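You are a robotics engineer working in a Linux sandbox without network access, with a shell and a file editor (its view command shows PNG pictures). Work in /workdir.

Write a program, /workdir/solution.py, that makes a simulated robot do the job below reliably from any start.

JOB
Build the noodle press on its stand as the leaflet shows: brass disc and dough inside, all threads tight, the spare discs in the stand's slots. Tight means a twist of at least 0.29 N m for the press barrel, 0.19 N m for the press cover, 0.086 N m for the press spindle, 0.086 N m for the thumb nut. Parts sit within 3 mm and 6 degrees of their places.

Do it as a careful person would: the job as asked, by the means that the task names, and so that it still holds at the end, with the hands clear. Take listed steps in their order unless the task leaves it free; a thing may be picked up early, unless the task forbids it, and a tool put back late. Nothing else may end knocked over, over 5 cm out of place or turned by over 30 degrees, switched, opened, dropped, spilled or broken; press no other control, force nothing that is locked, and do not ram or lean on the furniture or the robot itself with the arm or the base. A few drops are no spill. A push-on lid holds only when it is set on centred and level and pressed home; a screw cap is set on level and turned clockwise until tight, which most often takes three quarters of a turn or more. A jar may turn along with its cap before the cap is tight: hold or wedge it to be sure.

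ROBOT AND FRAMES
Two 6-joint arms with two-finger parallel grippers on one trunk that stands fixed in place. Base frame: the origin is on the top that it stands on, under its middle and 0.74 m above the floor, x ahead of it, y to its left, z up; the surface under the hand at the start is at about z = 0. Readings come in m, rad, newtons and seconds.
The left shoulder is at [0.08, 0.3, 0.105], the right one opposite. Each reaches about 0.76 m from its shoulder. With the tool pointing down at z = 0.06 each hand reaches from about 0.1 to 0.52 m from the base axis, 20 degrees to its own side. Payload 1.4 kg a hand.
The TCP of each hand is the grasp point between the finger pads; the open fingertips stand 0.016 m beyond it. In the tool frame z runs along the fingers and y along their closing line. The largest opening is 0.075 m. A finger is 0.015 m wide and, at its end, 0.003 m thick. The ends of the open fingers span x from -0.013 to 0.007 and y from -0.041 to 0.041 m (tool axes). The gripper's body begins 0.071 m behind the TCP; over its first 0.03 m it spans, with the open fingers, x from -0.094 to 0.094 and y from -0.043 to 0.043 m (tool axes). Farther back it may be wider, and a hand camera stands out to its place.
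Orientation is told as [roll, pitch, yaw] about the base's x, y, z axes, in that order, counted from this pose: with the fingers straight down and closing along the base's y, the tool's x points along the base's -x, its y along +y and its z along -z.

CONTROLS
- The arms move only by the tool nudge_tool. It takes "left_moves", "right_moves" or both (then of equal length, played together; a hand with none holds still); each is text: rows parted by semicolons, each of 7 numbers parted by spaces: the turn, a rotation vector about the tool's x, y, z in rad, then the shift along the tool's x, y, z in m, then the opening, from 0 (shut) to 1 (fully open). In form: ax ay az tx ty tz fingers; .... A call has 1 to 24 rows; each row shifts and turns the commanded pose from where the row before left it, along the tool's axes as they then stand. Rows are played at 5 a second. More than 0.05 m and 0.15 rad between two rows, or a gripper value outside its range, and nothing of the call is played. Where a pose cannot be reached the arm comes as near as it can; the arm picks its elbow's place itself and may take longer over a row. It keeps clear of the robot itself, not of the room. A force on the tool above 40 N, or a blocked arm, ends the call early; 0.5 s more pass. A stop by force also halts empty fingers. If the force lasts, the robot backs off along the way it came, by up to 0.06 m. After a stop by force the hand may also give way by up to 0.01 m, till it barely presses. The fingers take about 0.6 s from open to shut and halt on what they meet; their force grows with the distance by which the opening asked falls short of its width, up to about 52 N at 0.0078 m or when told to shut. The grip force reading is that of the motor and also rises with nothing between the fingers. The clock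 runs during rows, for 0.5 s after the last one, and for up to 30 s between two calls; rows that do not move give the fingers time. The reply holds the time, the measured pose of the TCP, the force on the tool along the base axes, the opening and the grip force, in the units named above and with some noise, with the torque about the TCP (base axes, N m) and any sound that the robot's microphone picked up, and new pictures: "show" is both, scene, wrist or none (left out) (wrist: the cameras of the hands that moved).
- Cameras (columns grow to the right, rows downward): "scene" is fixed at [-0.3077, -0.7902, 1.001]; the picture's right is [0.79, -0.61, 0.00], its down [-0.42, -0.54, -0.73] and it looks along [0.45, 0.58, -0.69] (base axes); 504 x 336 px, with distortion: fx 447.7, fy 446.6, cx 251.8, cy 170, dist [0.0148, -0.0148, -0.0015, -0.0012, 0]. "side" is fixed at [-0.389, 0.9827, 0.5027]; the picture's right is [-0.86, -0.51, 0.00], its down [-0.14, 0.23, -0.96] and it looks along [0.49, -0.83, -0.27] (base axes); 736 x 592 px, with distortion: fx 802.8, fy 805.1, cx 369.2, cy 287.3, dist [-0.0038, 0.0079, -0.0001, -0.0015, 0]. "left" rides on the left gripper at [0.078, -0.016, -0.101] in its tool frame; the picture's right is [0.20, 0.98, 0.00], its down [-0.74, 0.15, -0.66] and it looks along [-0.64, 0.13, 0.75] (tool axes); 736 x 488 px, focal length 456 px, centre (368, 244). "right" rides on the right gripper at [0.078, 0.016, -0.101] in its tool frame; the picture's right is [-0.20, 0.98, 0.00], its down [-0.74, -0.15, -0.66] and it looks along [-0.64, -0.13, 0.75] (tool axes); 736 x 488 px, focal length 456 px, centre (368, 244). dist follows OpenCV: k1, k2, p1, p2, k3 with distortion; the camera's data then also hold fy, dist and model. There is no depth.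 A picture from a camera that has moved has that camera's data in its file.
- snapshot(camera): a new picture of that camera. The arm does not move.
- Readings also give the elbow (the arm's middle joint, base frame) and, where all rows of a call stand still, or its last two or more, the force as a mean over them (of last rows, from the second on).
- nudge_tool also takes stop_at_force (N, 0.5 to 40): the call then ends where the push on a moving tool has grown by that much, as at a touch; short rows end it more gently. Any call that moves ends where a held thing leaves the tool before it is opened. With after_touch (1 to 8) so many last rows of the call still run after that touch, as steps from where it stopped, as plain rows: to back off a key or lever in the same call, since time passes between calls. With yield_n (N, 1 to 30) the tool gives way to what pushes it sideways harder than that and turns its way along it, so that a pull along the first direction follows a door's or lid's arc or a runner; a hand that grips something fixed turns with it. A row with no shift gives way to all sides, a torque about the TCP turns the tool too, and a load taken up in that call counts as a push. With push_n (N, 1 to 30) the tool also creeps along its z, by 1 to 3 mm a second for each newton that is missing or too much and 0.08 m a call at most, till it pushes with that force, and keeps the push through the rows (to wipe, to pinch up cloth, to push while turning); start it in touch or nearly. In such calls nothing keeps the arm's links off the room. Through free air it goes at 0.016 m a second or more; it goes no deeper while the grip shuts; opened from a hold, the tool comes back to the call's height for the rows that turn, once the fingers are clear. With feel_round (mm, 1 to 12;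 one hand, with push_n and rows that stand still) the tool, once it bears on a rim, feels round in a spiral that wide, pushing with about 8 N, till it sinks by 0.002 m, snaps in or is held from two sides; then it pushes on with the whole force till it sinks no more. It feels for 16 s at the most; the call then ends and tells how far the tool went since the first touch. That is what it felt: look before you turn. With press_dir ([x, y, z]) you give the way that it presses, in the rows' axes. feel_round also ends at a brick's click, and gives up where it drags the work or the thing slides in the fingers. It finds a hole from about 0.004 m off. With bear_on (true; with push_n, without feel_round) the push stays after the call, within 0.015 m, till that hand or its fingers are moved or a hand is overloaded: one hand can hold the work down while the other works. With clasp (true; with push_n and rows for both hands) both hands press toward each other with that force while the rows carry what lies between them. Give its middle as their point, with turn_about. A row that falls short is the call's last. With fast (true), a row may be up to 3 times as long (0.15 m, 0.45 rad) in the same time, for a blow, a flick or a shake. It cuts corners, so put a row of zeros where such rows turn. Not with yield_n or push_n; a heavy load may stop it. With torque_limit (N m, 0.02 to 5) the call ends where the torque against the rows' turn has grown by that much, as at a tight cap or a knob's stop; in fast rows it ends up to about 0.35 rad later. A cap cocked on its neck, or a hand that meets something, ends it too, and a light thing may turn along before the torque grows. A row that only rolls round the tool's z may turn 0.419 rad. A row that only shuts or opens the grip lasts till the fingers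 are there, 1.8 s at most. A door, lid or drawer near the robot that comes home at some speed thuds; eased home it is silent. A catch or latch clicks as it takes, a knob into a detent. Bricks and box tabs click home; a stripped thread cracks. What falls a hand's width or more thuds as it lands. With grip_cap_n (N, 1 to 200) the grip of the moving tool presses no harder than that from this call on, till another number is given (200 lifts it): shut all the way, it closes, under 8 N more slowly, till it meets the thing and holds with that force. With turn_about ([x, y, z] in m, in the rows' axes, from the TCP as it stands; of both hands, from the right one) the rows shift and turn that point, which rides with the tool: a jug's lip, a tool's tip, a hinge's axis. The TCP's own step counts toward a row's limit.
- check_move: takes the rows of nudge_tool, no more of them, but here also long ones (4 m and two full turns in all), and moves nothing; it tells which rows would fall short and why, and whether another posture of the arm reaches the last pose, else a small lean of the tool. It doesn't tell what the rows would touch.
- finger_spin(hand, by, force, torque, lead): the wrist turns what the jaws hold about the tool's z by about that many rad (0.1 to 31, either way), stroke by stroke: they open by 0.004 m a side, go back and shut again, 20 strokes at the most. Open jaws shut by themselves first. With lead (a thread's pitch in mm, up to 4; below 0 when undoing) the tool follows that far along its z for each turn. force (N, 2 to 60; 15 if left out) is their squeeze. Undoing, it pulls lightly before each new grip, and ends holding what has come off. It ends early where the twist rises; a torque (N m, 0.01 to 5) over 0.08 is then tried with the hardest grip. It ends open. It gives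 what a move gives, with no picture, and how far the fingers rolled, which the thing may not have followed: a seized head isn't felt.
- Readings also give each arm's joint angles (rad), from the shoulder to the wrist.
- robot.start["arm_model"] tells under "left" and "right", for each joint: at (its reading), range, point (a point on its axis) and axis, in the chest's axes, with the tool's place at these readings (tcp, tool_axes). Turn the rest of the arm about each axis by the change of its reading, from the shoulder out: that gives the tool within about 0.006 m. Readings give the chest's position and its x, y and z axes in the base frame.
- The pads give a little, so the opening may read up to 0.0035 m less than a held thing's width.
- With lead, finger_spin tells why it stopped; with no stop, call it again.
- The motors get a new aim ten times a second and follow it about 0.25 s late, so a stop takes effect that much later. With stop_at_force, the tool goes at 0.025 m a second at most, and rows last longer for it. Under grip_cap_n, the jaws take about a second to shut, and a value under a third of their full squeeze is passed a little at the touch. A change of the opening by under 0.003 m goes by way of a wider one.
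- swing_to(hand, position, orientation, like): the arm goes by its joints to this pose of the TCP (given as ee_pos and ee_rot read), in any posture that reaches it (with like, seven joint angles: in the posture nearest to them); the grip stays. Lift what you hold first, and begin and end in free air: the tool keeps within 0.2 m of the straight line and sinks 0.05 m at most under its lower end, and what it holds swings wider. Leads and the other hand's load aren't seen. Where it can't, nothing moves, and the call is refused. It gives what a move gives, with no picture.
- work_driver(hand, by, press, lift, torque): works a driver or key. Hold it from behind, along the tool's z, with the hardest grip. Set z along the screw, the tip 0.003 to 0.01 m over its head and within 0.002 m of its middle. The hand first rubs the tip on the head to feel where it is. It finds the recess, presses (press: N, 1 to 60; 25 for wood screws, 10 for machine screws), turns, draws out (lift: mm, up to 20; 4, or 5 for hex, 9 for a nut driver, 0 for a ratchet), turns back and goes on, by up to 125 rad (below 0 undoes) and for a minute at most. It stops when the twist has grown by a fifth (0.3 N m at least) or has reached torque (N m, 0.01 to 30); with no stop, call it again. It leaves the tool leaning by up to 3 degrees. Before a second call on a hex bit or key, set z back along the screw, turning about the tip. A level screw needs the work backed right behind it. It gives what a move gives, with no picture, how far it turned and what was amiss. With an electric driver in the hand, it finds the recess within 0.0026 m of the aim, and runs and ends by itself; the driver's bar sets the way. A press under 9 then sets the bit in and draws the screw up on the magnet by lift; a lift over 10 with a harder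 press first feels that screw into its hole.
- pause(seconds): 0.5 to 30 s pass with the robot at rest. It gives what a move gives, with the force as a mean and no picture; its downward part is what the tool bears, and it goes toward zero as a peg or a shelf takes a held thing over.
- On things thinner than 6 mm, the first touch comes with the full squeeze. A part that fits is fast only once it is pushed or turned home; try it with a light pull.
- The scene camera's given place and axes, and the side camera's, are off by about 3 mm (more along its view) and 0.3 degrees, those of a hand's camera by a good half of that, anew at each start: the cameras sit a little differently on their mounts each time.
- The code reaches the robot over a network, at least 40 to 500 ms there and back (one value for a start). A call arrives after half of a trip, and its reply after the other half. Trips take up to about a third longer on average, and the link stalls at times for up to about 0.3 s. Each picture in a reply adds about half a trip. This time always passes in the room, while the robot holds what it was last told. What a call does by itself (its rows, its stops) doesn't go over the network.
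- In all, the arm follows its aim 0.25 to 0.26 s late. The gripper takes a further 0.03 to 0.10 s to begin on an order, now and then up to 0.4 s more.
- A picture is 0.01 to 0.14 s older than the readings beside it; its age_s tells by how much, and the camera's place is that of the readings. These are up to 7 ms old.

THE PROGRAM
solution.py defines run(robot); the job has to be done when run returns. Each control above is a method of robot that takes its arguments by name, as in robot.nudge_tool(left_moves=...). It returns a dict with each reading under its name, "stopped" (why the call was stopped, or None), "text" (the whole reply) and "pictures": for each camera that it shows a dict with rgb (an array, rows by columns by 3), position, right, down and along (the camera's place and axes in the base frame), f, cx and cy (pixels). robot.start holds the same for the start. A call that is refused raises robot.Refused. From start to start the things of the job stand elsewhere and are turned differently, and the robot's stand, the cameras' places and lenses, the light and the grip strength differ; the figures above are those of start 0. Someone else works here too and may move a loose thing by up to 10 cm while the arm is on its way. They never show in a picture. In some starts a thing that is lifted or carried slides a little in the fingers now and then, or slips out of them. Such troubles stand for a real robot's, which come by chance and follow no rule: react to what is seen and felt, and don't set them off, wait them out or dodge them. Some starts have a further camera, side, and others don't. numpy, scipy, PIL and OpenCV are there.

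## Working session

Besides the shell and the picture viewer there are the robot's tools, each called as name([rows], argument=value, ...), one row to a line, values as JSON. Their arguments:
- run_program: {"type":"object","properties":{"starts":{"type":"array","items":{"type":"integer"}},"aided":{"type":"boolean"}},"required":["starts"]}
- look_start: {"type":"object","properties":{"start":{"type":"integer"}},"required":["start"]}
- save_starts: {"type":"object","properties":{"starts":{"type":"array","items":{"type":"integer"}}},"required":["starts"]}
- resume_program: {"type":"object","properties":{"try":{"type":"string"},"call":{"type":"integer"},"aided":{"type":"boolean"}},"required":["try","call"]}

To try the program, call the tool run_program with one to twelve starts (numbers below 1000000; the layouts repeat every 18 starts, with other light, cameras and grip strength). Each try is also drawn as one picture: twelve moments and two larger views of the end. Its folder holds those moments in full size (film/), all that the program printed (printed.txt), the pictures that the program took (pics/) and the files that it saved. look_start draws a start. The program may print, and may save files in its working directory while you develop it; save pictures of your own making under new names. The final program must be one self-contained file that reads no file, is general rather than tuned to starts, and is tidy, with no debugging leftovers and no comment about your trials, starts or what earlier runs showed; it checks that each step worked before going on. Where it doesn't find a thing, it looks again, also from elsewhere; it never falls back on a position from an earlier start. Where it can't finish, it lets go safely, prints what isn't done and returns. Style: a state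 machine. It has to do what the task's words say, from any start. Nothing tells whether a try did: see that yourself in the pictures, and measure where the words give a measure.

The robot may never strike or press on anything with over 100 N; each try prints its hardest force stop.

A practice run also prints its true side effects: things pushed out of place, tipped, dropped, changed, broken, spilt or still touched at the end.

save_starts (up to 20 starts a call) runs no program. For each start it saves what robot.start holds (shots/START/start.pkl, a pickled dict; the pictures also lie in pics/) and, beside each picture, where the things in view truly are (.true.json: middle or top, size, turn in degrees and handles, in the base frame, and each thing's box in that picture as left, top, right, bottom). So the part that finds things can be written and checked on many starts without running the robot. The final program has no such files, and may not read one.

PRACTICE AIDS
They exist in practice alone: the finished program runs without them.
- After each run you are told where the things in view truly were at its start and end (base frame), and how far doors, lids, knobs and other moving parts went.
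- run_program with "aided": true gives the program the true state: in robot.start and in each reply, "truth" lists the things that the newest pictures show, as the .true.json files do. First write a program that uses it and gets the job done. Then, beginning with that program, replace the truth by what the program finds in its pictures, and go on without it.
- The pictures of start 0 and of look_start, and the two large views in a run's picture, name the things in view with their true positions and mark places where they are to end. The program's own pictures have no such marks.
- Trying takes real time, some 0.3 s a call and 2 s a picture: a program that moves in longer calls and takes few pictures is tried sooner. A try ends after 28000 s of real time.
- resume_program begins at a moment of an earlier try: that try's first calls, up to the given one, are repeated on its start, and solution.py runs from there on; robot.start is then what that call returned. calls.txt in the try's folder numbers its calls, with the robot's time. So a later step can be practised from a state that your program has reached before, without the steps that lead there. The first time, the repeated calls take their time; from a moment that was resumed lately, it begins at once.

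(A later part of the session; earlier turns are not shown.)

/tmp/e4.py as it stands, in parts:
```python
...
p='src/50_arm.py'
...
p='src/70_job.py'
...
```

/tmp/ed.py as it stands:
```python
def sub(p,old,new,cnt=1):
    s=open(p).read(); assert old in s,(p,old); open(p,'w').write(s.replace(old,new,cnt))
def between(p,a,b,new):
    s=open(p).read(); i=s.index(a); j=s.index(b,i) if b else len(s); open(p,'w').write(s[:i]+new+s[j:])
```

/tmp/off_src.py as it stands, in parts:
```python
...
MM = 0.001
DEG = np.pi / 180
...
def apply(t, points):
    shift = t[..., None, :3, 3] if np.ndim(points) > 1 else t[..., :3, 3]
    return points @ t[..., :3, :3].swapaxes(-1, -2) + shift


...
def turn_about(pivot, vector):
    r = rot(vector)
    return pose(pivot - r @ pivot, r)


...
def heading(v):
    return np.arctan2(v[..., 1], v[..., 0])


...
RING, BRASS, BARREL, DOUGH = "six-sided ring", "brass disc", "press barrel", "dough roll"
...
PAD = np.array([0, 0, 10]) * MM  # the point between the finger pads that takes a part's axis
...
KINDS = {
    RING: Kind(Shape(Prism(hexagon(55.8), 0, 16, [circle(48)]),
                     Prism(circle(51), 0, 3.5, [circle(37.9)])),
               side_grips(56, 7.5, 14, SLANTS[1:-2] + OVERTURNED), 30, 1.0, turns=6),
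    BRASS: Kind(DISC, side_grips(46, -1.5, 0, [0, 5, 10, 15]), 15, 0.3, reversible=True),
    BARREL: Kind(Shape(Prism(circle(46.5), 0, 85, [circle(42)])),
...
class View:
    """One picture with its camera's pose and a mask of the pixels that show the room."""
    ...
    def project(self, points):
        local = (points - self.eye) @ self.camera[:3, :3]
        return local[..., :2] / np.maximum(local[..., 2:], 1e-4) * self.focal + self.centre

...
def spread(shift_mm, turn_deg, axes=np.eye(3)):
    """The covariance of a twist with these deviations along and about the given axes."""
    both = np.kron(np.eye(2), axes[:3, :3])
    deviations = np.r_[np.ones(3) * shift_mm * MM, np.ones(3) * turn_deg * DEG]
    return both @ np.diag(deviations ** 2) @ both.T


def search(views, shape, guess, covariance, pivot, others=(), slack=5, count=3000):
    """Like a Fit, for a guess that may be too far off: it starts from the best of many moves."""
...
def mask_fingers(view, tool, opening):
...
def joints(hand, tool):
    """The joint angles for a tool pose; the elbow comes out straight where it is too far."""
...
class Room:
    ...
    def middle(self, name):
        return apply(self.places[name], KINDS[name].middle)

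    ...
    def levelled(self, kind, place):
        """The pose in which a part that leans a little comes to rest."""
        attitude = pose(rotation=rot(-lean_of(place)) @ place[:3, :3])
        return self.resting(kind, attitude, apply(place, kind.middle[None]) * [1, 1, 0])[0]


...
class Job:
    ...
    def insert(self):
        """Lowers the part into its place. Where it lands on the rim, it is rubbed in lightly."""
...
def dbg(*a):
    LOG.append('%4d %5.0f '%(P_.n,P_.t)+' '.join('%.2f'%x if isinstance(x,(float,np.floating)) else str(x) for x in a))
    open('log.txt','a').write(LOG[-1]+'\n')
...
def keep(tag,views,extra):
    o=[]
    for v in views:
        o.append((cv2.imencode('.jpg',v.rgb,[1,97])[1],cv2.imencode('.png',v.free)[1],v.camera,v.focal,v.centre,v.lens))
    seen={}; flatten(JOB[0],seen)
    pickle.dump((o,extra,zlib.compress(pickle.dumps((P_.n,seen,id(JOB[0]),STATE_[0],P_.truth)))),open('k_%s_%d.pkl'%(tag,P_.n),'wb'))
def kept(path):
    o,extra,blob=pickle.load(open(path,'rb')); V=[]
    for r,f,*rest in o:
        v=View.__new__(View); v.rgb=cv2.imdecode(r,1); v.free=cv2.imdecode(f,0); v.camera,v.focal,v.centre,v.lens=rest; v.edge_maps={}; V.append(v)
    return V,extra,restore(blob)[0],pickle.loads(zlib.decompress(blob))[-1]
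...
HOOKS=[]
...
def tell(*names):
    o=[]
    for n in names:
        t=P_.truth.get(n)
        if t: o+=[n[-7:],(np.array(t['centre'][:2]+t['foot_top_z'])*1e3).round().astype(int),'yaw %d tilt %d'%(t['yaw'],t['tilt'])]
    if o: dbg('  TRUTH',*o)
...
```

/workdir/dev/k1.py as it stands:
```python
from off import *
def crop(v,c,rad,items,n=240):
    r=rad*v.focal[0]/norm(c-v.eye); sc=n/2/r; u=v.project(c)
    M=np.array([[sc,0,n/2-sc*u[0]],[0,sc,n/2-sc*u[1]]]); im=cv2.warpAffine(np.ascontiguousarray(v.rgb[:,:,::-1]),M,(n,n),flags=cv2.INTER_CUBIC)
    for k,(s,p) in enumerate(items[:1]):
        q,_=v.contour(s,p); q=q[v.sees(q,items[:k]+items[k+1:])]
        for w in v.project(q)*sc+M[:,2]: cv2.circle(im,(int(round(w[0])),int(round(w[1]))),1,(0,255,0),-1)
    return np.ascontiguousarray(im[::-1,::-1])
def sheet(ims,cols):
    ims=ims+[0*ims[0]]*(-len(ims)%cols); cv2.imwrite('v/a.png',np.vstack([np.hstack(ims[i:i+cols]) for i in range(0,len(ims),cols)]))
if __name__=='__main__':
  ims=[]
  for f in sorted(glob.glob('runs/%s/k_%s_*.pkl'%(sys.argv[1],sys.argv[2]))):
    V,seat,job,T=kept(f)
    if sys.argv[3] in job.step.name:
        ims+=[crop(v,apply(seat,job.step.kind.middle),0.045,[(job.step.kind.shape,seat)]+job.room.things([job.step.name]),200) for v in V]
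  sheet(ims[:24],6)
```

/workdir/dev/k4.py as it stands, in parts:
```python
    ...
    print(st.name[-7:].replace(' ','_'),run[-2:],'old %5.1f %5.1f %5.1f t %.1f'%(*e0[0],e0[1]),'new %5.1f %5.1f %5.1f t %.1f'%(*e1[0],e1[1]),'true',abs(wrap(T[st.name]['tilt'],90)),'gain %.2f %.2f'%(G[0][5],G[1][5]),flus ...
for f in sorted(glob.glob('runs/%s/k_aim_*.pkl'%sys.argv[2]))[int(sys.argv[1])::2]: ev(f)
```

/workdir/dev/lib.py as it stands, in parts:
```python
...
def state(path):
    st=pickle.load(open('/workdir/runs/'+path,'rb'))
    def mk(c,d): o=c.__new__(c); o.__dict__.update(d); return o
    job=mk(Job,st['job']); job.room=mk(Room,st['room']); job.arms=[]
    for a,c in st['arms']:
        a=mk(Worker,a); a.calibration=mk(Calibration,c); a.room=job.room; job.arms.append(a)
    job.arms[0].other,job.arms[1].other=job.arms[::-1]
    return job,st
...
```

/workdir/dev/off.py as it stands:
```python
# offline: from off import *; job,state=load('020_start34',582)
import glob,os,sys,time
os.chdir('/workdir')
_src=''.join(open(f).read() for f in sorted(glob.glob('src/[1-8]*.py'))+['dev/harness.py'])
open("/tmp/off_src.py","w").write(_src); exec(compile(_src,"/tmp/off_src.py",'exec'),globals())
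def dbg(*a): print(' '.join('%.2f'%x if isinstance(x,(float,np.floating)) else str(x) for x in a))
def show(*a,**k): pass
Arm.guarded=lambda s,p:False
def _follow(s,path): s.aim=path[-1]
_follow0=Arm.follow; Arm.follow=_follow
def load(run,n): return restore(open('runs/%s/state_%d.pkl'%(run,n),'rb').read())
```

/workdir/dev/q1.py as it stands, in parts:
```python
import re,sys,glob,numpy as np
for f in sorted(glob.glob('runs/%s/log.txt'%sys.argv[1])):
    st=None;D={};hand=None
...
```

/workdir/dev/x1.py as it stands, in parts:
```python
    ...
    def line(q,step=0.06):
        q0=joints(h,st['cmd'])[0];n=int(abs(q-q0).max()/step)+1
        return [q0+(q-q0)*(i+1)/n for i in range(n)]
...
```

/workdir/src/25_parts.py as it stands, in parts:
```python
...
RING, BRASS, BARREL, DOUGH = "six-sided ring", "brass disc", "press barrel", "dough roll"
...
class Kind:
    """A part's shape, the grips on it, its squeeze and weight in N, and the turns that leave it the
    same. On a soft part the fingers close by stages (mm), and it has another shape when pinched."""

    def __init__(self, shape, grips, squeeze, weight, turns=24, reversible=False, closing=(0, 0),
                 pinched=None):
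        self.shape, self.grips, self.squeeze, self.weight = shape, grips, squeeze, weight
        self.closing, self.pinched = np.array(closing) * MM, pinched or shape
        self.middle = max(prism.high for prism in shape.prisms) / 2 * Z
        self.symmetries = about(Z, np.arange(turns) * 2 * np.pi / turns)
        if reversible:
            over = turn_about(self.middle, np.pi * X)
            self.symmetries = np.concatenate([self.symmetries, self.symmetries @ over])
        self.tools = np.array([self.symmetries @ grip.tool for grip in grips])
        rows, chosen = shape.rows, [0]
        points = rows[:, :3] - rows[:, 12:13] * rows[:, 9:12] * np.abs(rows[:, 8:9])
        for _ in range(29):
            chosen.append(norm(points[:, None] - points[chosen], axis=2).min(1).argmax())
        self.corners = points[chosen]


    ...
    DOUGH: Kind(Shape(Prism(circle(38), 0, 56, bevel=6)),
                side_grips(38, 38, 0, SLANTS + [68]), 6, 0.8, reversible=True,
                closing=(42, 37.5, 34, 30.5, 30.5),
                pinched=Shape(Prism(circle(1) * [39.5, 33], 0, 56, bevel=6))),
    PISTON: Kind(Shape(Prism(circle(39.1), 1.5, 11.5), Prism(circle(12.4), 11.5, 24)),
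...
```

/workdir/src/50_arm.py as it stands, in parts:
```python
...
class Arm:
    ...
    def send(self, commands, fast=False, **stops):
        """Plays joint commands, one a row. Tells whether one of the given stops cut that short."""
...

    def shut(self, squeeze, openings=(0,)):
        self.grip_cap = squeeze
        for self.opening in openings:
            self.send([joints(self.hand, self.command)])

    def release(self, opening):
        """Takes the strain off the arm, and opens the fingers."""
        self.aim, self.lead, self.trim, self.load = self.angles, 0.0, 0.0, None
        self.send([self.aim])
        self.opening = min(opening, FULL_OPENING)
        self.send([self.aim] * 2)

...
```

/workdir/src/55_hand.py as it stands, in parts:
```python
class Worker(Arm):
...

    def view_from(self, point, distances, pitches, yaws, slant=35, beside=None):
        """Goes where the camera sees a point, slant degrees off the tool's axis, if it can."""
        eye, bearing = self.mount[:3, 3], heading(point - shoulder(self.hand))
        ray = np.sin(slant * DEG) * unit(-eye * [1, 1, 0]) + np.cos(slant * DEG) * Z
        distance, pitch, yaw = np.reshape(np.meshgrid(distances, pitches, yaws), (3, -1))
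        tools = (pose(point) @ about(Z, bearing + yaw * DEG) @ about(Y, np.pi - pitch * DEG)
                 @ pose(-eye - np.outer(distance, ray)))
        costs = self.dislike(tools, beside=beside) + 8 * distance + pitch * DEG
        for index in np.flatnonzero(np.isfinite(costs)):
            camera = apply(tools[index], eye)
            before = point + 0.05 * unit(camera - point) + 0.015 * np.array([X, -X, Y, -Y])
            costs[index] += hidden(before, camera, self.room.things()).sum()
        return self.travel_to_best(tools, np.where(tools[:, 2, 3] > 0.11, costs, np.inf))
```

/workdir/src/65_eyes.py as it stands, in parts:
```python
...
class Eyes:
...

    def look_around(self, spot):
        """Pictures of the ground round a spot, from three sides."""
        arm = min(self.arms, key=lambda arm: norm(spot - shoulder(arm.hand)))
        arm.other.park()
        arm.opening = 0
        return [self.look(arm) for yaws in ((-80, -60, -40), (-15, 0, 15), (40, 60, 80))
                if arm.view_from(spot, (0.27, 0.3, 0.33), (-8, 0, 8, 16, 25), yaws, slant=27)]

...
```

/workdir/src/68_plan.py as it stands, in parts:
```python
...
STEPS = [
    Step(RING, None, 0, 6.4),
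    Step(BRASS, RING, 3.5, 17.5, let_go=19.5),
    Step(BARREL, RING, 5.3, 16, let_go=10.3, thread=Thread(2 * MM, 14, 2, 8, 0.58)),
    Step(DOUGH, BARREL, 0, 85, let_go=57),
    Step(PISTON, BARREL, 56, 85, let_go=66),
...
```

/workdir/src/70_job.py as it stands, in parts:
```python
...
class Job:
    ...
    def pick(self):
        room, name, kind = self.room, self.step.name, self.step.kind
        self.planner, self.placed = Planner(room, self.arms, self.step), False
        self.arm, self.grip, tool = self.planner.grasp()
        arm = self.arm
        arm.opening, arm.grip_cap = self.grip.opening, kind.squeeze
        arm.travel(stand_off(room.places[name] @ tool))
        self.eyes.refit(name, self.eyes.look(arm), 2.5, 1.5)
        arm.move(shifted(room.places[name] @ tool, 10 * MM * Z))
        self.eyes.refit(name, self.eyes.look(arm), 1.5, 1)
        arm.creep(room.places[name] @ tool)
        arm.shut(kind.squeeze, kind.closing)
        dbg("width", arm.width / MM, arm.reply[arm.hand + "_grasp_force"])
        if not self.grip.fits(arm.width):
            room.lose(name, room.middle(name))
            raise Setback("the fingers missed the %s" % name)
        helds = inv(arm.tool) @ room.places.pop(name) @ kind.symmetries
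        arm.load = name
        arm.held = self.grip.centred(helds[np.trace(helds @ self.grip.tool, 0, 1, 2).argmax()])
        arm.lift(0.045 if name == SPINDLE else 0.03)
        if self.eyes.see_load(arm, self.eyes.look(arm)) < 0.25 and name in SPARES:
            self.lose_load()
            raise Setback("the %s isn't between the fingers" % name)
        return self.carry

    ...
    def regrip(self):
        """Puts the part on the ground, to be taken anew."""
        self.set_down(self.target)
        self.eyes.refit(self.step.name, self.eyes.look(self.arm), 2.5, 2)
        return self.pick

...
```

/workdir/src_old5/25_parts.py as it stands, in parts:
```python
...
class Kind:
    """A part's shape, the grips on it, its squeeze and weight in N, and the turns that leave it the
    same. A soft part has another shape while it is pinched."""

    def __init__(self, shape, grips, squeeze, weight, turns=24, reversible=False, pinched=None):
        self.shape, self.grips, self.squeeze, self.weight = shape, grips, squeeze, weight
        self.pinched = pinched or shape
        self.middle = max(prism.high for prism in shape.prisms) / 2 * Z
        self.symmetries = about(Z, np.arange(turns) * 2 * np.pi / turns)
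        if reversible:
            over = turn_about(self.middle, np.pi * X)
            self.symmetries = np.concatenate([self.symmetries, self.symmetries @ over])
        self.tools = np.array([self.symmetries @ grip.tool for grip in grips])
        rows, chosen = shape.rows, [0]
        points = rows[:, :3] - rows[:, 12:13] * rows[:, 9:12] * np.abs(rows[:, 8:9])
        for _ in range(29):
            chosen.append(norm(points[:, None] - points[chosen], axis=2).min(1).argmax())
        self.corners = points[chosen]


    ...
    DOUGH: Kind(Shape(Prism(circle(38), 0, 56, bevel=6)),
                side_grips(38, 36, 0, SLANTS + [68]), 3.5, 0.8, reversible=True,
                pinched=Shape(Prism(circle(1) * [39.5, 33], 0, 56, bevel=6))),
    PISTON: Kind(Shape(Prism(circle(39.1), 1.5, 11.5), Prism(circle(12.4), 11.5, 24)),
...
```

```bash
cd /workdir; for r in 41 42 44 48; do ls runs/024_start$r/pics | wc -l; grep -n "refit press barrel" runs/024_start$r/log.txt | cut -c1-120; done; ls runs/024_start41/pics | grep png | tr '\n' ' ' | cut -c1-900
```

```text
236
201: 188   278 refit press barrel 0.51 98 [-0.88  0.21  1.56  0.27  0.05 -0.18]
203: 190   281 refit press barrel 0.49 106 [ 0.25 -0.27  0.18  0.13 -0.   -0.07]
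230
184: 169   195 refit press barrel 0.47 280 [-0.33  1.68  2.2   0.5  -0.1  -0.8 ]
186: 171   197 refit press barrel 0.49 276 [ 0.42 -1.26 -0.31  0.    0.02 -0.08]
230
195: 182   219 refit press barrel 0.59 100 [-0.11  0.87  1.89  0.16  0.08 -0.21]
197: 184   221 refit press barrel 0.63 108 [-0.78  0.42  0.22  0.01 -0.   -0.01]
230
183: 167   216 refit press barrel 0.61 97 [-0.62  1.41  2.36  0.2  -0.03 -0.41]
185: 169   219 refit press barrel 0.62 106 [-0.11 -0.83  0.04  0.04 -0.01 -0.28]
000_left.png 000_right.png 000_scene.png 000_side.png 005_left.png 010_right.png 011_scene.png 012_side.png 016_left.png 019_left.png 023_left.png 026_left.png 030_left.png 034_left.png 037_left.png 041_left.png 045_left.png 048_left.png 052_left.png 056_left.png 062_right.png 065_right.png 069_right.png 072_right.png 076_right.png 080_right.png 083_right.png 087_right.png 091_right.png 094_right.png 098_right.png 102_right.png 106_right.png 110_right.png 113_right.png 120_left.png 123_left.png 132_left.png 135_left.png 140_right.png 143_right.png 144_left.png 160_left.png 161_right.png 168_left.png 170_left.png 179_left.png 182_left.png 186_right.png 190_right.png 191_left.png 211_left.png 212_right.png 219_left.png 221_left.png 230_left.png 233_left.png 238_right.png 241_right.png 242_left.png 257_left.png 258_right.png 262_right.png 265_left.png 267_left.png 284_left.png 285_right.png
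```

```bash
cd /workdir; cat > dev/pic.py <<'E'
import glob,re,os
def pics(run):
    """call number -> picture file"""
    calls=[int(l.split()[0]) for l in open('/workdir/runs/%s/calls.txt'%run) if 'snapshot' in l]
    fs=sorted((f for f in glob.glob('/workdir/runs/%s/pics/*.png'%run) if not os.path.basename(f).startswith('000')),key=lambda f:int(os.path.basename(f).split('_')[0]))
    return dict(zip(calls,fs))
E
python3 - <<'E'
import sys; sys.path.insert(0,'dev')
from pic import pics
import cv2,numpy as np
I=[cv2.imread(pics('024_start%d'%s)[n]) for s,n in((41,188),(42,171),(44,182),(48,167))]
cv2.imwrite('v/a.png',np.vstack([np.hstack(I[:2]),np.hstack(I[2:])]))
E
```

```text
(no output)
```

View /workdir/v/a.png

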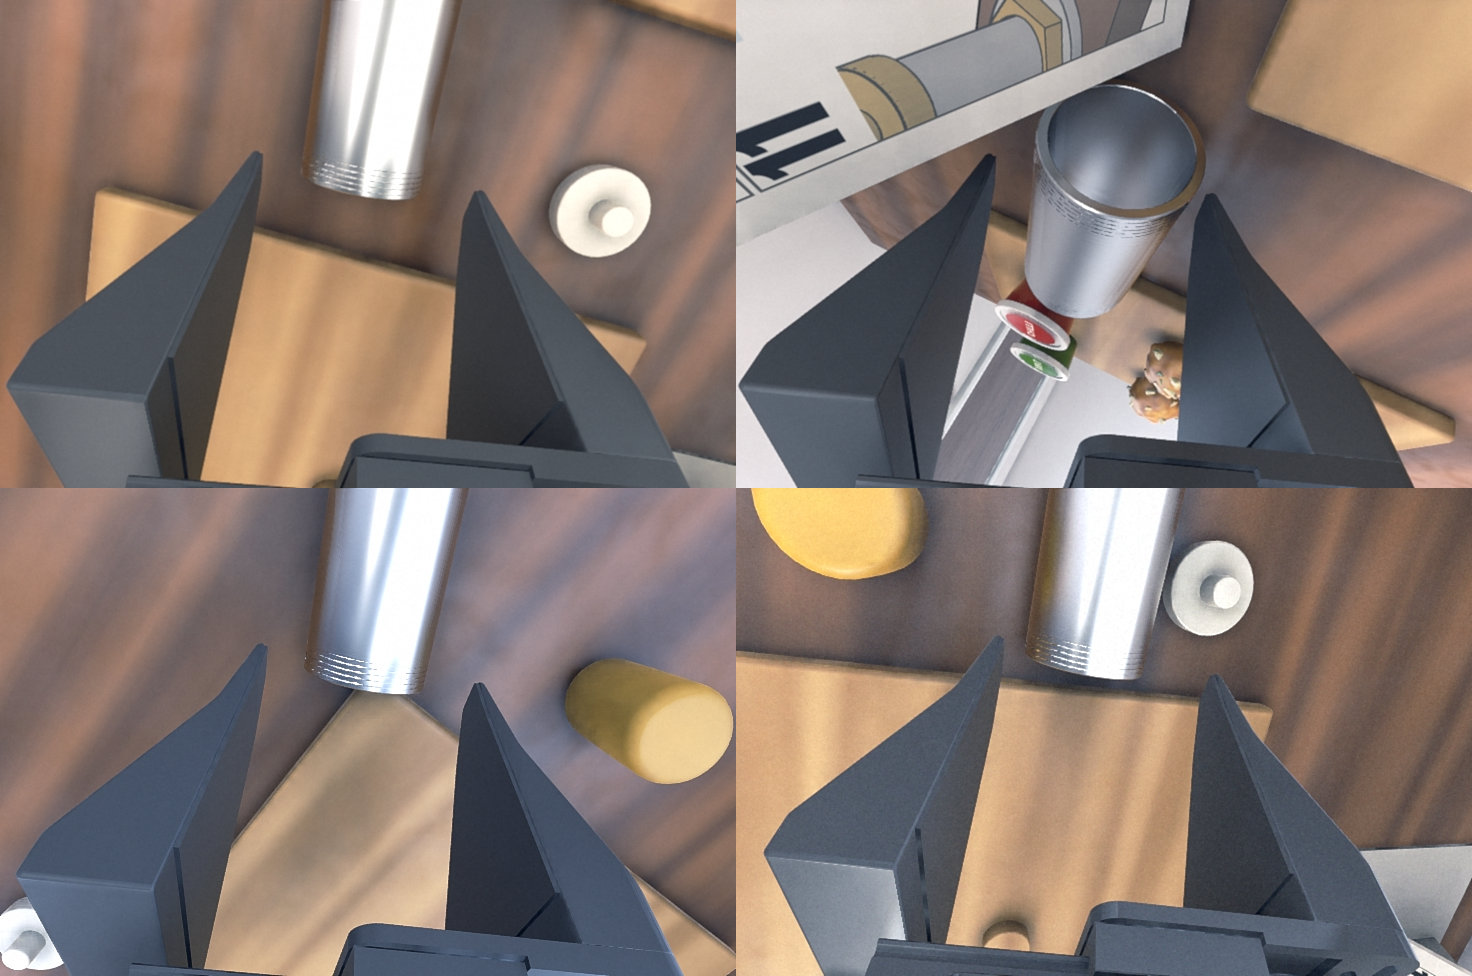

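```bash
cd /workdir/dev; export OMP_NUM_THREADS=1 OPENBLAS_NUM_THREADS=1; cat > q8.py <<'E'
from k1 import *
import off,json,re
from pic import pics
off.dbg=lambda *a:0
def states(run,pat): return [int(l[:4]) for l in open('runs/%s/log.txt'%run) if re.search(pat,l)]
def view(run,n,job,width=0.063):
    f=pics(run)[n]; p=json.load(open(f[:-4]+'.json')); p['rgb']=cv2.imread(f)[:,:,::-1]; v=View(p)
    arm=[a for a in job.arms if a.hand in f.split('/')[-1]][0]
    tool=arm.calibration.tool(joints(arm.hand,v.camera@inv(arm.stated_mount))); v.camera=tool@arm.mount; mask_fingers(v,tool,width); return v
def unwrap(v,place,zs,half=60,n=120,r=23.25):
    e=apply(inv(place),v.eye); a=heading(e)+np.linspace(-half,half,n)*DEG
    P=np.stack(np.broadcast_arrays(r*MM*np.cos(a)[None],r*MM*np.sin(a)[None],zs[:,None]),-1)
    return cv2.remap(v.rgb,v.project(apply(place,P.reshape(-1,3))).reshape(len(zs),n,2).astype(np.float32),None,cv2.INTER_CUBIC)
if __name__=='__main__':
  ims=[]
  for run in ['024_start%d'%s for s in(41,42,44,48,45,38,53,51)]:
    job,_=load(run,states(run,'== pick press barrel')[-1]); n=states(run,'refit press barrel')
    v=view(run,n[-1],job); pl=job.room.places[BARREL]; K=KINDS[BARREL]
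    pl=search([v],K.shape,pl,spread(2.5,1),apply(pl,K.middle)).place
    tip=apply(v.camera@inv(job.arms[0].mount),PAD)
    if apply(inv(pl),tip)[2]<0.04: pl=pl@turn_about(K.middle,np.pi*X)
    im=np.ascontiguousarray(unwrap(v,pl,(85-np.arange(-3,19,0.08))*MM,n=190)[:,:,::-1])
    for z in range(0,19,2): cv2.line(im,(0,int((z+3)/.08)),(8,int((z+3)/.08)),(0,0,255)); cv2.putText(im,str(z),(9,int((z+3)/.08)+4),0,.35,(0,0,255))
    ims.append(im)
  for k in (0,1):
   for run in ['024_start%d'%s for s in(41,42,44,48,45,38,53,51)]:
    for f in sorted(glob.glob('runs/%s/k_aim_*.pkl'%run)):
        V,g,job,T=kept(f)
        if job.step.name==BARREL:
            v=V[min(k,len(V)-2)]; pl=search([v],K.shape,g,spread(2.5,1),g[:3,3]).place
            if pl[2,2]<0: pl=pl@turn_about(K.middle,np.pi*X)
            im=np.ascontiguousarray(unwrap(v,pl,np.arange(-3,19,0.08)*MM,n=190)[:,:,::-1]); ims.append(im)
            for z in range(0,19,2): cv2.line(im,(0,int((z+3)/.08)),(8,int((z+3)/.08)),(0,0,255))
            break
  sheet(ims,8)
E
python3 q8.py
```

```text
(no output)
```

View /workdir/v/a.png

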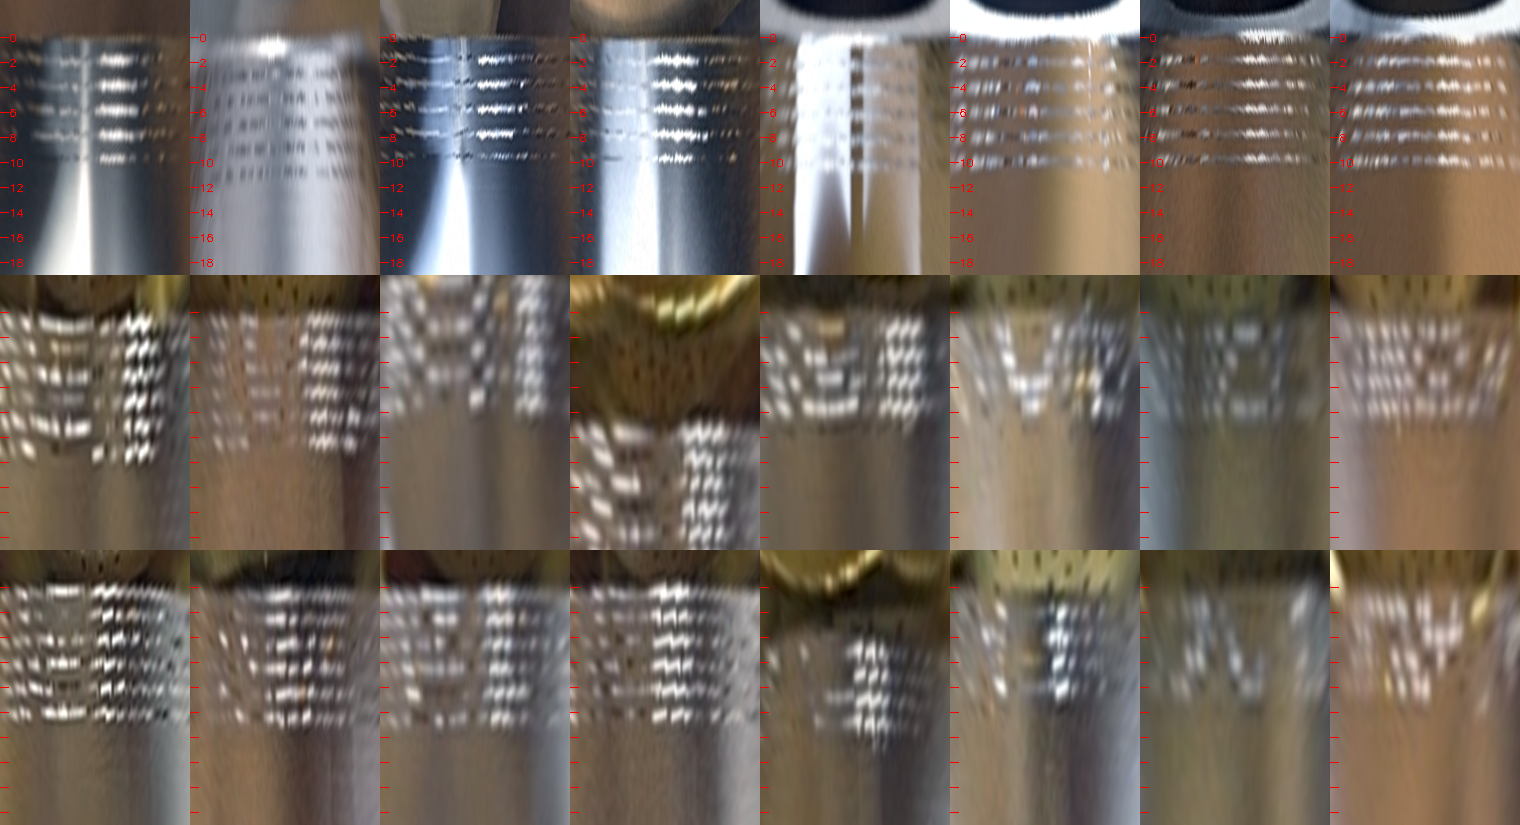

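```bash
cd /workdir; cat > /tmp/e4.py <<'E'
import sys; sys.path.insert(0,'/workdir/dev')
from ed import *
J='/workdir/src/70_job.py'; E='/workdir/src/65_eyes.py'; P='/workdir/src/68_plan.py'; A='/workdir/src/50_arm.py'; H='/workdir/src/55_hand.py'; K='/workdir/src/25_parts.py'
between(A,"    def shut(self","    def release",'''    def shut(self, squeeze):
        """Closes the fingers. For a light squeeze they creep, and must be there within the call."""
        self.opening, self.grip_cap = 0, squeeze
        self.send([joints(self.hand, self.command)] * (14 if squeeze < 8 else 1))

''')
sub(J,"arm.shut(kind.squeeze, kind.closing)","arm.shut(kind.squeeze)")
sub(K,'''    same. On a soft part the fingers close by stages (mm), and it has another shape when pinched."""

    def __init__(self, shape, grips, squeeze, weight, turns=24, reversible=False, closing=(0, 0),
                 pinched=None):
        self.shape, self.grips, self.squeeze, self.weight = shape, grips, squeeze, weight
        self.closing, self.pinched = np.array(closing) * MM, pinched or shape
''','''    same. A soft part has another shape while it is pinched."""

    def __init__(self, shape, grips, squeeze, weight, turns=24, reversible=False, pinched=None):
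        self.shape, self.grips, self.squeeze, self.weight = shape, grips, squeeze, weight
        self.pinched = pinched or shape
''')
sub(K,"6, 0.8, reversible=True,\n                closing=(42, 37.5, 34, 30.5, 30.5),\n","3.5, 0.8, reversible=True,\n")
sub(H,"slant=35, beside=None):","slant=35, beside=None, floor=0.11):")
sub(H,"tools[:, 2, 3] > 0.11","tools[:, 2, 3] > floor")
sub(E,'''    def look_around(self, spot):
        """Pictures of the ground round a spot, from three sides."""
''','''    def look_around(self, spot, distances=(0.27, 0.3, 0.33), floor=0.11):
        """Pictures of a spot from three sides."""
''')
sub(E,"arm.view_from(spot, (0.27, 0.3, 0.33), (-8, 0, 8, 16, 25), yaws, slant=27)]","arm.view_from(spot, distances, (-8, 0, 8, 16, 25), yaws, slant=27, floor=floor)]")
E
python3 /tmp/e4.py; cat > dev/y4.py <<'E'
def ends_hook(job,state):
    if state.__name__!='pick' or job.step.name!=RING: return
    room=job.room
    V=job.eyes.look_around(room.middle(BARREL)+0.02*Z,(0.14,0.155,0.17,0.19,0.21),0.07); keep('ends',V,room.places[BARREL])
    job.step=STEPS[3]
    for k in range(3):
        job.pick(); arm=job.arm; dbg('lifted',arm.width/MM,arm.reply[arm.hand+'_grasp_force']); tell(DOUGH)
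        job.target=job.room.levelled(job.step.kind,arm.tool@arm.held); job.regrip()
    raise RuntimeError('DONE')
HOOKS.append(ends_hook)
E
./mk.sh "y4"
```

```text
(no output)
```

run_program(starts=[59,60,62,66,68,77,78,86], aided=true)

```text
start 59: the program ran to its end; ended at 232 s after 183 calls; force stops 0; side effects: none; picture: runs/025_start59/film.png
truly, at the start (base frame, m): six-sided ring middle [0.171, 0.206, 0.008], turned 45.0 degrees; brass disc middle [0.35, 0.165, 0.021], turned -90.0 degrees; steel disc middle [0.251, -0.03, 0.035], turned 180.0 degrees; copper disc middle [0.251, 0.03, 0.035], turned 180.0 degrees; black disc middle [0.251, 0.0, 0.035], turned 180.0 degrees; dough roll middle [0.267, 0.112, 0.04], turned 144.0 degrees; piston middle [0.423, 0.35, 0.012], turned 149.0 degrees; cross handle middle [0.295, -0.255, 0.025], turned 0.0 degrees; press barrel middle [0.315, 0.379, 0.024], turned -175.0 degrees; press cover middle [0.499, -0.271, 0.013], turned -77.0 degrees; press spindle middle [0.425, -0.255, 0.064], turned -90.0 degrees; thumb nut middle [0.164, 0.001, 0.01], turned -176.0 degrees; egg pakoda middle [0.368, 0.471, 0.025], turned 160.0 degrees; egg pakoda middle [0.444, 0.471, 0.025], turned -60.0 degrees; red chutney pot middle [0.528, 0.471, 0.026], turned -90.0 degrees; platter middle [0.45, 0.51, 0.006], turned -90.0 degrees
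truly, at the end (base frame, m): six-sided ring middle [0.171, 0.206, 0.008], turned 45.0 degrees; brass disc middle [0.35, 0.165, 0.021], turned -90.0 degrees; steel disc middle [0.251, -0.03, 0.035], turned 180.0 degrees; copper disc middle [0.251, 0.03, 0.035], turned -180.0 degrees; black disc middle [0.251, 0.0, 0.035], turned -180.0 degrees; dough roll middle [0.274, 0.103, 0.04], turned 145.0 degrees; piston middle [0.423, 0.35, 0.012], turned 149.0 degrees; cross handle middle [0.295, -0.255, 0.025], turned 0.0 degrees; press barrel middle [0.315, 0.379, 0.024], turned -175.0 degrees; press cover middle [0.499, -0.271, 0.013], turned -77.0 degrees; press spindle middle [0.425, -0.255, 0.064], turned -90.0 degrees; thumb nut middle [0.164, 0.001, 0.01], turned -176.0 degrees; bamboo parts board middle [0.34, 0.0, 0.02], turned -90.0 degrees; press stand middle [0.38, -0.02, 0.031], turned -90.0 degrees; noodle press leaflet middle [0.59, 0.031, 0.133], turned -89.0 degrees; egg pakoda middle [0.368, 0.471, 0.025], turned 160.0 degrees
ile "solution.py", line 2210, in mark
    for h in HOOKS: h(job,state)
                    ~^^^^^^^^^^^
  File "solution.py", line 2246, in ends_hook
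    raise RuntimeError('DONE')
RuntimeError: DONE

start 60: the program ran to its end; ended at 167 s after 101 calls; force stops 0; side effects: none; picture: runs/025_start60/film.png
truly, at the start (base frame, m): six-sided ring middle [0.247, 0.267, 0.02], turned -126.0 degrees; brass disc middle [0.35, 0.215, 0.021], turned -90.0 degrees; steel disc middle [0.251, 0.02, 0.035], turned -180.0 degrees; copper disc middle [0.251, 0.08, 0.035], turned 180.0 degrees; black disc middle [0.251, 0.05, 0.035], turned -180.0 degrees; dough roll middle [0.153, 0.161, 0.028], turned -75.0 degrees; piston middle [0.202, 0.121, 0.021], turned 85.0 degrees; cross handle middle [0.295, -0.205, 0.025], turned 0.0 degrees; press barrel middle [0.5, 0.406, 0.024], turned 172.0 degrees; press cover middle [0.421, -0.304, 0.013], turned -52.0 degrees; press spindle middle [0.425, -0.205, 0.064], turned -90.0 degrees; thumb nut middle [0.24, -0.157, 0.022], turned -31.0 degrees; noodle press leaflet middle [0.596, 0.139, 0.133], turned -87.0 degrees; egg pakoda middle [0.368, 0.521, 0.025], turned 160.0 degrees; egg pakoda middle [0.444, 0.521, 0.025], turned -60.0 degrees; red chutney pot middle [0.528, 0.521, 0.026], turned -90.0 degrees
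truly, at the end (base frame, m): six-sided ring middle [0.247, 0.267, 0.02], turned -126.0 degrees; brass disc middle [0.35, 0.215, 0.021], turned -90.0 degrees; steel disc middle [0.251, 0.02, 0.035], turned -180.0 degrees; copper disc middle [0.251, 0.08, 0.035], turned 180.0 degrees; black disc middle [0.251, 0.05, 0.035], turned -180.0 degrees; dough roll middle [0.159, 0.245, 0.028], turned -73.0 degrees; piston middle [0.202, 0.121, 0.021], turned 85.0 degrees; cross handle middle [0.295, -0.205, 0.025], turned 0.0 degrees; press barrel middle [0.5, 0.406, 0.024], turned 172.0 degrees; press cover middle [0.421, -0.304, 0.013], turned -52.0 degrees; press spindle middle [0.425, -0.205, 0.064], turned -90.0 degrees; thumb nut middle [0.24, -0.157, 0.022], turned -31.0 degrees; bamboo parts board middle [0.34, 0.05, 0.02], turned -90.0 degrees; press stand middle [0.38, 0.03, 0.031], turned -90.0 degrees; egg pakoda middle [0.368, 0.521, 0.025], turned 160.0 degrees; egg pakoda middle [0.444, 0.521, 0.025], turned -60.0 degrees
~~~~~~~~~~~~^^^^^^^^^^^^^^^^^^^^^^^^^^^^^^^^^^^^^
  File "solution.py", line 1477, in refit
    raise Setback("the %s isn't where it was" % name)
<run_path>.Setback: the dough roll isn't where it was

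start 62: the program ran to its end; ended at 239 s after 186 calls; force stops 0; side effects: none; picture: runs/025_start62/film.png
truly, at the start (base frame, m): six-sided ring middle [0.407, 0.162, 0.017], turned 145.0 degrees; brass disc middle [0.35, 0.015, 0.021], turned -90.0 degrees; steel disc middle [0.251, -0.18, 0.035], turned -180.0 degrees; copper disc middle [0.251, -0.12, 0.035], turned -180.0 degrees; black disc middle [0.251, -0.15, 0.035], turned -180.0 degrees; dough roll middle [0.302, 0.204, 0.028], turned 4.0 degrees; piston middle [0.16, -0.064, 0.012], turned -142.0 degrees; cross handle middle [0.295, -0.405, 0.025], turned 0.0 degrees; press barrel middle [0.187, 0.186, 0.024], turned 28.0 degrees; press cover middle [0.331, -0.484, 0.013], turned 125.0 degrees; press spindle middle [0.425, -0.405, 0.064], turned -90.0 degrees; thumb nut middle [0.509, -0.435, 0.01], turned 115.0 degrees; egg pakoda middle [0.368, 0.321, 0.025], turned 160.0 degrees; egg pakoda middle [0.444, 0.321, 0.025], turned -60.0 degrees; platter middle [0.45, 0.36, 0.006], turned -90.0 degrees; egg pakoda middle [0.368, 0.399, 0.025], turned 90.0 degrees
truly, at the end (base frame, m): six-sided ring middle [0.407, 0.162, 0.017], turned 145.0 degrees; brass disc middle [0.35, 0.015, 0.021], turned -90.0 degrees; steel disc middle [0.251, -0.18, 0.035], turned -180.0 degrees; copper disc middle [0.251, -0.12, 0.035], turned -180.0 degrees; black disc middle [0.251, -0.15, 0.035], turned -180.0 degrees; dough roll middle [0.307, 0.212, 0.028], turned 5.0 degrees; piston middle [0.16, -0.064, 0.012], turned -142.0 degrees; cross handle middle [0.295, -0.405, 0.025], turned 0.0 degrees; press barrel middle [0.187, 0.186, 0.024], turned 28.0 degrees; press cover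 middle [0.331, -0.484, 0.013], turned 125.0 degrees; press spindle middle [0.425, -0.405, 0.064], turned -90.0 degrees; thumb nut middle [0.509, -0.435, 0.01], turned 115.0 degrees; egg pakoda middle [0.368, 0.321, 0.025], turned 160.0 degrees; egg pakoda middle [0.368, 0.399, 0.025], turned 90.0 degrees; egg pakoda middle [0.444, 0.321, 0.025], turned -60.0 degrees; egg pakoda middle [0.444, 0.399, 0.025], turned -130.0 degrees
ile "solution.py", line 2210, in mark
    for h in HOOKS: h(job,state)
                    ~^^^^^^^^^^^
  File "solution.py", line 2246, in ends_hook
    raise RuntimeError('DONE')
RuntimeError: DONE

start 66: the program ran to its end; ended at 295 s after 183 calls; force stops 0; side effects: wj sev dough broken; picture: runs/025_start66/film.png
truly, at the start (base frame, m): six-sided ring middle [0.176, 0.132, 0.02], turned -86.0 degrees; brass disc middle [0.3, 0.165, 0.021], turned -90.0 degrees; steel disc middle [0.201, -0.03, 0.035], turned 180.0 degrees; copper disc middle [0.201, 0.03, 0.035], turned 180.0 degrees; black disc middle [0.201, 0.0, 0.035], turned 180.0 degrees; dough roll middle [0.236, 0.354, 0.028], turned -145.0 degrees; piston middle [0.371, 0.35, 0.012], turned 178.0 degrees; cross handle middle [0.245, -0.255, 0.025], turned 0.0 degrees; press barrel middle [0.317, 0.357, 0.024], turned -2.0 degrees; press cover middle [0.435, -0.32, 0.019], turned -36.0 degrees; press spindle middle [0.375, -0.255, 0.064], turned -90.0 degrees; thumb nut middle [0.142, -0.186, 0.01], turned 79.0 degrees; egg pakoda middle [0.394, 0.471, 0.025], turned -60.0 degrees; red chutney pot middle [0.478, 0.471, 0.026], turned -90.0 degrees; egg pakoda middle [0.318, 0.471, 0.025], turned 160.0 degrees; platter middle [0.4, 0.51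, 0.006], turned -90.0 degrees
truly, at the end (base frame, m): six-sided ring middle [0.176, 0.132, 0.02], turned -86.0 degrees; brass disc middle [0.3, 0.165, 0.021], turned -90.0 degrees; steel disc middle [0.201, -0.03, 0.035], turned 180.0 degrees; copper disc middle [0.201, 0.03, 0.035], turned 180.0 degrees; black disc middle [0.201, 0.0, 0.035], turned 180.0 degrees; dough roll middle [0.234, 0.351, 0.028], turned -144.0 degrees; piston middle [0.371, 0.35, 0.012], turned 178.0 degrees; cross handle middle [0.245, -0.255, 0.025], turned 0.0 degrees; press barrel middle [0.317, 0.357, 0.024], turned -2.0 degrees; press cover middle [0.435, -0.32, 0.019], turned -36.0 degrees; press spindle middle [0.375, -0.255, 0.064], turned -90.0 degrees; egg pakoda middle [0.318, 0.471, 0.025], turned 160.0 degrees; egg pakoda middle [0.394, 0.471, 0.025], turned -60.0 degrees; egg pakoda middle [0.318, 0.549, 0.025], turned 90.0 degrees; platter middle [0.4, 0.51, 0.006], turned -90.0 degrees; egg pakoda middle [0.394, 0.549, 0.025], turned -130.0 degrees
ile "solution.py", line 2210, in mark
    for h in HOOKS: h(job,state)
                    ~^^^^^^^^^^^
  File "solution.py", line 2246, in ends_hook
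    raise RuntimeError('DONE')
RuntimeError: DONE

start 68: the program ran to its end; ended at 280 s after 195 calls; force stops 0; side effects: none; picture: runs/025_start68/film.png
truly, at the start (base frame, m): six-sided ring middle [0.27, 0.04, 0.02], turned 60.0 degrees; brass disc middle [0.35, 0.115, 0.021], turned -90.0 degrees; steel disc middle [0.251, -0.08, 0.035], turned -180.0 degrees; copper disc middle [0.251, -0.02, 0.035], turned -180.0 degrees; black disc middle [0.251, -0.05, 0.035], turned -180.0 degrees; dough roll middle [0.279, 0.128, 0.04], turned 58.0 degrees; piston middle [0.236, 0.3, 0.012], turned -156.0 degrees; cross handle middle [0.295, -0.305, 0.025], turned 0.0 degrees; press barrel middle [0.276, 0.318, 0.024], turned 177.0 degrees; press cover middle [0.446, -0.388, 0.013], turned -115.0 degrees; press spindle middle [0.425, -0.305, 0.064], turned -90.0 degrees; thumb nut middle [0.182, -0.012, 0.01], turned 134.0 degrees; egg pakoda middle [0.368, 0.421, 0.025], turned 160.0 degrees; egg pakoda middle [0.444, 0.421, 0.025], turned -60.0 degrees; red chutney pot middle [0.528, 0.421, 0.026], turned -90.0 degrees; platter middle [0.45, 0.46, 0.006], turned -90.0 degrees
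truly, at the end (base frame, m): six-sided ring middle [0.27, 0.04, 0.02], turned 60.0 degrees; brass disc middle [0.35, 0.115, 0.021], turned -90.0 degrees; steel disc middle [0.251, -0.08, 0.035], turned 180.0 degrees; copper disc middle [0.251, -0.02, 0.035], turned 180.0 degrees; black disc middle [0.251, -0.05, 0.035], turned -180.0 degrees; dough roll middle [0.287, 0.126, 0.04], turned 59.0 degrees; piston middle [0.236, 0.3, 0.012], turned -156.0 degrees; cross handle middle [0.295, -0.305, 0.025], turned 0.0 degrees; press barrel middle [0.276, 0.318, 0.024], turned 177.0 degrees; press cover middle [0.446, -0.388, 0.013], turned -115.0 degrees; press spindle middle [0.425, -0.305, 0.064], turned -90.0 degrees; thumb nut middle [0.182, -0.012, 0.01], turned 134.0 degrees; bamboo parts board middle [0.34, -0.05, 0.02], turned -90.0 degrees; press stand middle [0.38, -0.07, 0.031], turned -90.0 degrees; egg pakoda middle [0.368, 0.421, 0.025], turned 160.0 degrees; noodle press leaflet middle [0.591, -0.052, 0.133], turned -91.0 degrees
ile "solution.py", line 2210, in mark
    for h in HOOKS: h(job,state)
                    ~^^^^^^^^^^^
  File "solution.py", line 2246, in ends_hook
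    raise RuntimeError('DONE')
RuntimeError: DONE

start 77: the program ran to its end; ended at 142 s after 108 calls; force stops 0; side effects: none; picture: runs/025_start77/film.png
truly, at the start (base frame, m): six-sided ring middle [0.171, 0.206, 0.008], turned 45.0 degrees; brass disc middle [0.35, 0.165, 0.021], turned -90.0 degrees; steel disc middle [0.251, -0.03, 0.035], turned 180.0 degrees; copper disc middle [0.251, 0.03, 0.035], turned 180.0 degrees; black disc middle [0.251, 0.0, 0.035], turned 180.0 degrees; dough roll middle [0.267, 0.112, 0.04], turned 144.0 degrees; piston middle [0.423, 0.35, 0.012], turned 149.0 degrees; cross handle middle [0.295, -0.255, 0.025], turned 0.0 degrees; press barrel middle [0.315, 0.379, 0.024], turned -175.0 degrees; press cover middle [0.499, -0.271, 0.013], turned -77.0 degrees; press spindle middle [0.425, -0.255, 0.064], turned -90.0 degrees; thumb nut middle [0.164, 0.001, 0.01], turned -176.0 degrees; egg pakoda middle [0.368, 0.471, 0.025], turned 160.0 degrees; egg pakoda middle [0.444, 0.471, 0.025], turned -60.0 degrees; red chutney pot middle [0.528, 0.471, 0.026], turned -90.0 degrees; platter middle [0.45, 0.51, 0.006], turned -90.0 degrees
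truly, at the end (base frame, m): six-sided ring middle [0.171, 0.206, 0.008], turned 45.0 degrees; brass disc middle [0.35, 0.165, 0.021], turned -90.0 degrees; steel disc middle [0.251, -0.03, 0.035], turned 180.0 degrees; copper disc middle [0.251, 0.03, 0.035], turned 180.0 degrees; black disc middle [0.251, 0.0, 0.035], turned 180.0 degrees; dough roll middle [0.255, 0.187, 0.04], turned 147.0 degrees; piston middle [0.423, 0.35, 0.012], turned 149.0 degrees; cross handle middle [0.295, -0.255, 0.025], turned 0.0 degrees; press barrel middle [0.315, 0.379, 0.024], turned -175.0 degrees; press cover middle [0.499, -0.271, 0.013], turned -77.0 degrees; press spindle middle [0.425, -0.255, 0.064], turned -90.0 degrees; thumb nut middle [0.164, 0.001, 0.01], turned -176.0 degrees; bamboo parts board middle [0.34, 0.0, 0.02], turned -90.0 degrees; press stand middle [0.38, -0.02, 0.031], turned -90.0 degrees; noodle press leaflet middle [0.59, 0.031, 0.133], turned -89.0 degrees; egg pakoda middle [0.368, 0.471, 0.025], turned 160.0 degrees
~~~~~~~~~~~~^^^^^^^^^^^^^^^^^^^^^^^^^^^^^^^^^^^^^
  File "solution.py", line 1477, in refit
    raise Setback("the %s isn't where it was" % name)
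<run_path>.Setback: the dough roll isn't where it was

start 78: the program ran to its end; ended at 226 s after 184 calls; force stops 0; side effects: none; picture: runs/025_start78/film.png
truly, at the start (base frame, m): six-sided ring middle [0.247, 0.267, 0.02], turned -126.0 degrees; brass disc middle [0.35, 0.215, 0.021], turned -90.0 degrees; steel disc middle [0.251, 0.02, 0.035], turned -180.0 degrees; copper disc middle [0.251, 0.08, 0.035], turned 180.0 degrees; black disc middle [0.251, 0.05, 0.035], turned -180.0 degrees; dough roll middle [0.153, 0.161, 0.028], turned -75.0 degrees; piston middle [0.202, 0.121, 0.021], turned 85.0 degrees; cross handle middle [0.295, -0.205, 0.025], turned 0.0 degrees; press barrel middle [0.5, 0.406, 0.024], turned 172.0 degrees; press cover middle [0.421, -0.304, 0.013], turned -52.0 degrees; press spindle middle [0.425, -0.205, 0.064], turned -90.0 degrees; thumb nut middle [0.24, -0.157, 0.022], turned -31.0 degrees; noodle press leaflet middle [0.596, 0.139, 0.133], turned -87.0 degrees; egg pakoda middle [0.368, 0.521, 0.025], turned 160.0 degrees; egg pakoda middle [0.444, 0.521, 0.025], turned -60.0 degrees; red chutney pot middle [0.528, 0.521, 0.026], turned -90.0 degrees
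truly, at the end (base frame, m): six-sided ring middle [0.247, 0.267, 0.02], turned -126.0 degrees; brass disc middle [0.35, 0.215, 0.021], turned -90.0 degrees; steel disc middle [0.251, 0.02, 0.035], turned -180.0 degrees; copper disc middle [0.251, 0.08, 0.035], turned 180.0 degrees; black disc middle [0.251, 0.05, 0.035], turned -180.0 degrees; dough roll middle [0.157, 0.163, 0.028], turned -75.0 degrees; piston middle [0.202, 0.121, 0.021], turned 85.0 degrees; cross handle middle [0.295, -0.205, 0.025], turned 0.0 degrees; press barrel middle [0.5, 0.406, 0.024], turned 172.0 degrees; press cover middle [0.421, -0.304, 0.013], turned -52.0 degrees; press spindle middle [0.425, -0.205, 0.064], turned -90.0 degrees; thumb nut middle [0.24, -0.157, 0.022], turned -31.0 degrees; bamboo parts board middle [0.34, 0.05, 0.02], turned -90.0 degrees; press stand middle [0.38, 0.03, 0.031], turned -90.0 degrees; egg pakoda middle [0.368, 0.521, 0.025], turned 160.0 degrees; egg pakoda middle [0.444, 0.521, 0.025], turned -60.0 degrees
ile "solution.py", line 2210, in mark
    for h in HOOKS: h(job,state)
                    ~^^^^^^^^^^^
  File "solution.py", line 2246, in ends_hook
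    raise RuntimeError('DONE')
RuntimeError: DONE

start 86: the program ran to its end; ended at 137 s after 99 calls; force stops 0; side effects: none; picture: runs/025_start86/film.png
truly, at the start (base frame, m): six-sided ring middle [0.27, 0.04, 0.02], turned 60.0 degrees; brass disc middle [0.35, 0.115, 0.021], turned -90.0 degrees; steel disc middle [0.251, -0.08, 0.035], turned -180.0 degrees; copper disc middle [0.251, -0.02, 0.035], turned -180.0 degrees; black disc middle [0.251, -0.05, 0.035], turned -180.0 degrees; dough roll middle [0.279, 0.128, 0.04], turned 58.0 degrees; piston middle [0.236, 0.3, 0.012], turned -156.0 degrees; cross handle middle [0.295, -0.305, 0.025], turned 0.0 degrees; press barrel middle [0.276, 0.318, 0.024], turned 177.0 degrees; press cover middle [0.446, -0.388, 0.013], turned -115.0 degrees; press spindle middle [0.425, -0.305, 0.064], turned -90.0 degrees; thumb nut middle [0.182, -0.012, 0.01], turned 134.0 degrees; egg pakoda middle [0.368, 0.421, 0.025], turned 160.0 degrees; egg pakoda middle [0.444, 0.421, 0.025], turned -60.0 degrees; red chutney pot middle [0.528, 0.421, 0.026], turned -90.0 degrees; platter middle [0.45, 0.46, 0.006], turned -90.0 degrees
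truly, at the end (base frame, m): six-sided ring middle [0.27, 0.04, 0.02], turned 60.0 degrees; brass disc middle [0.35, 0.115, 0.021], turned -90.0 degrees; steel disc middle [0.251, -0.08, 0.035], turned -180.0 degrees; copper disc middle [0.251, -0.02, 0.035], turned -180.0 degrees; black disc middle [0.251, -0.05, 0.035], turned -180.0 degrees; dough roll middle [0.293, 0.197, 0.04], turned 68.0 degrees; piston middle [0.236, 0.3, 0.012], turned -156.0 degrees; cross handle middle [0.295, -0.305, 0.025], turned 0.0 degrees; press barrel middle [0.276, 0.318, 0.024], turned 177.0 degrees; press cover middle [0.446, -0.388, 0.013], turned -115.0 degrees; press spindle middle [0.425, -0.305, 0.064], turned -90.0 degrees; thumb nut middle [0.182, -0.012, 0.01], turned 134.0 degrees; bamboo parts board middle [0.34, -0.05, 0.02], turned -90.0 degrees; press stand middle [0.38, -0.07, 0.031], turned -90.0 degrees; egg pakoda middle [0.368, 0.421, 0.025], turned 160.0 degrees; egg pakoda middle [0.444, 0.421, 0.025], turned -60.0 degrees
~~~~~~~~~~~~^^^^^^^^^^^^^^^^^^^^^^^^^^^^^^^^^^^^^
  File "solution.py", line 1477, in refit
    raise Setback("the %s isn't where it was" % name)
<run_path>.Setback: the dough roll isn't where it was
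```

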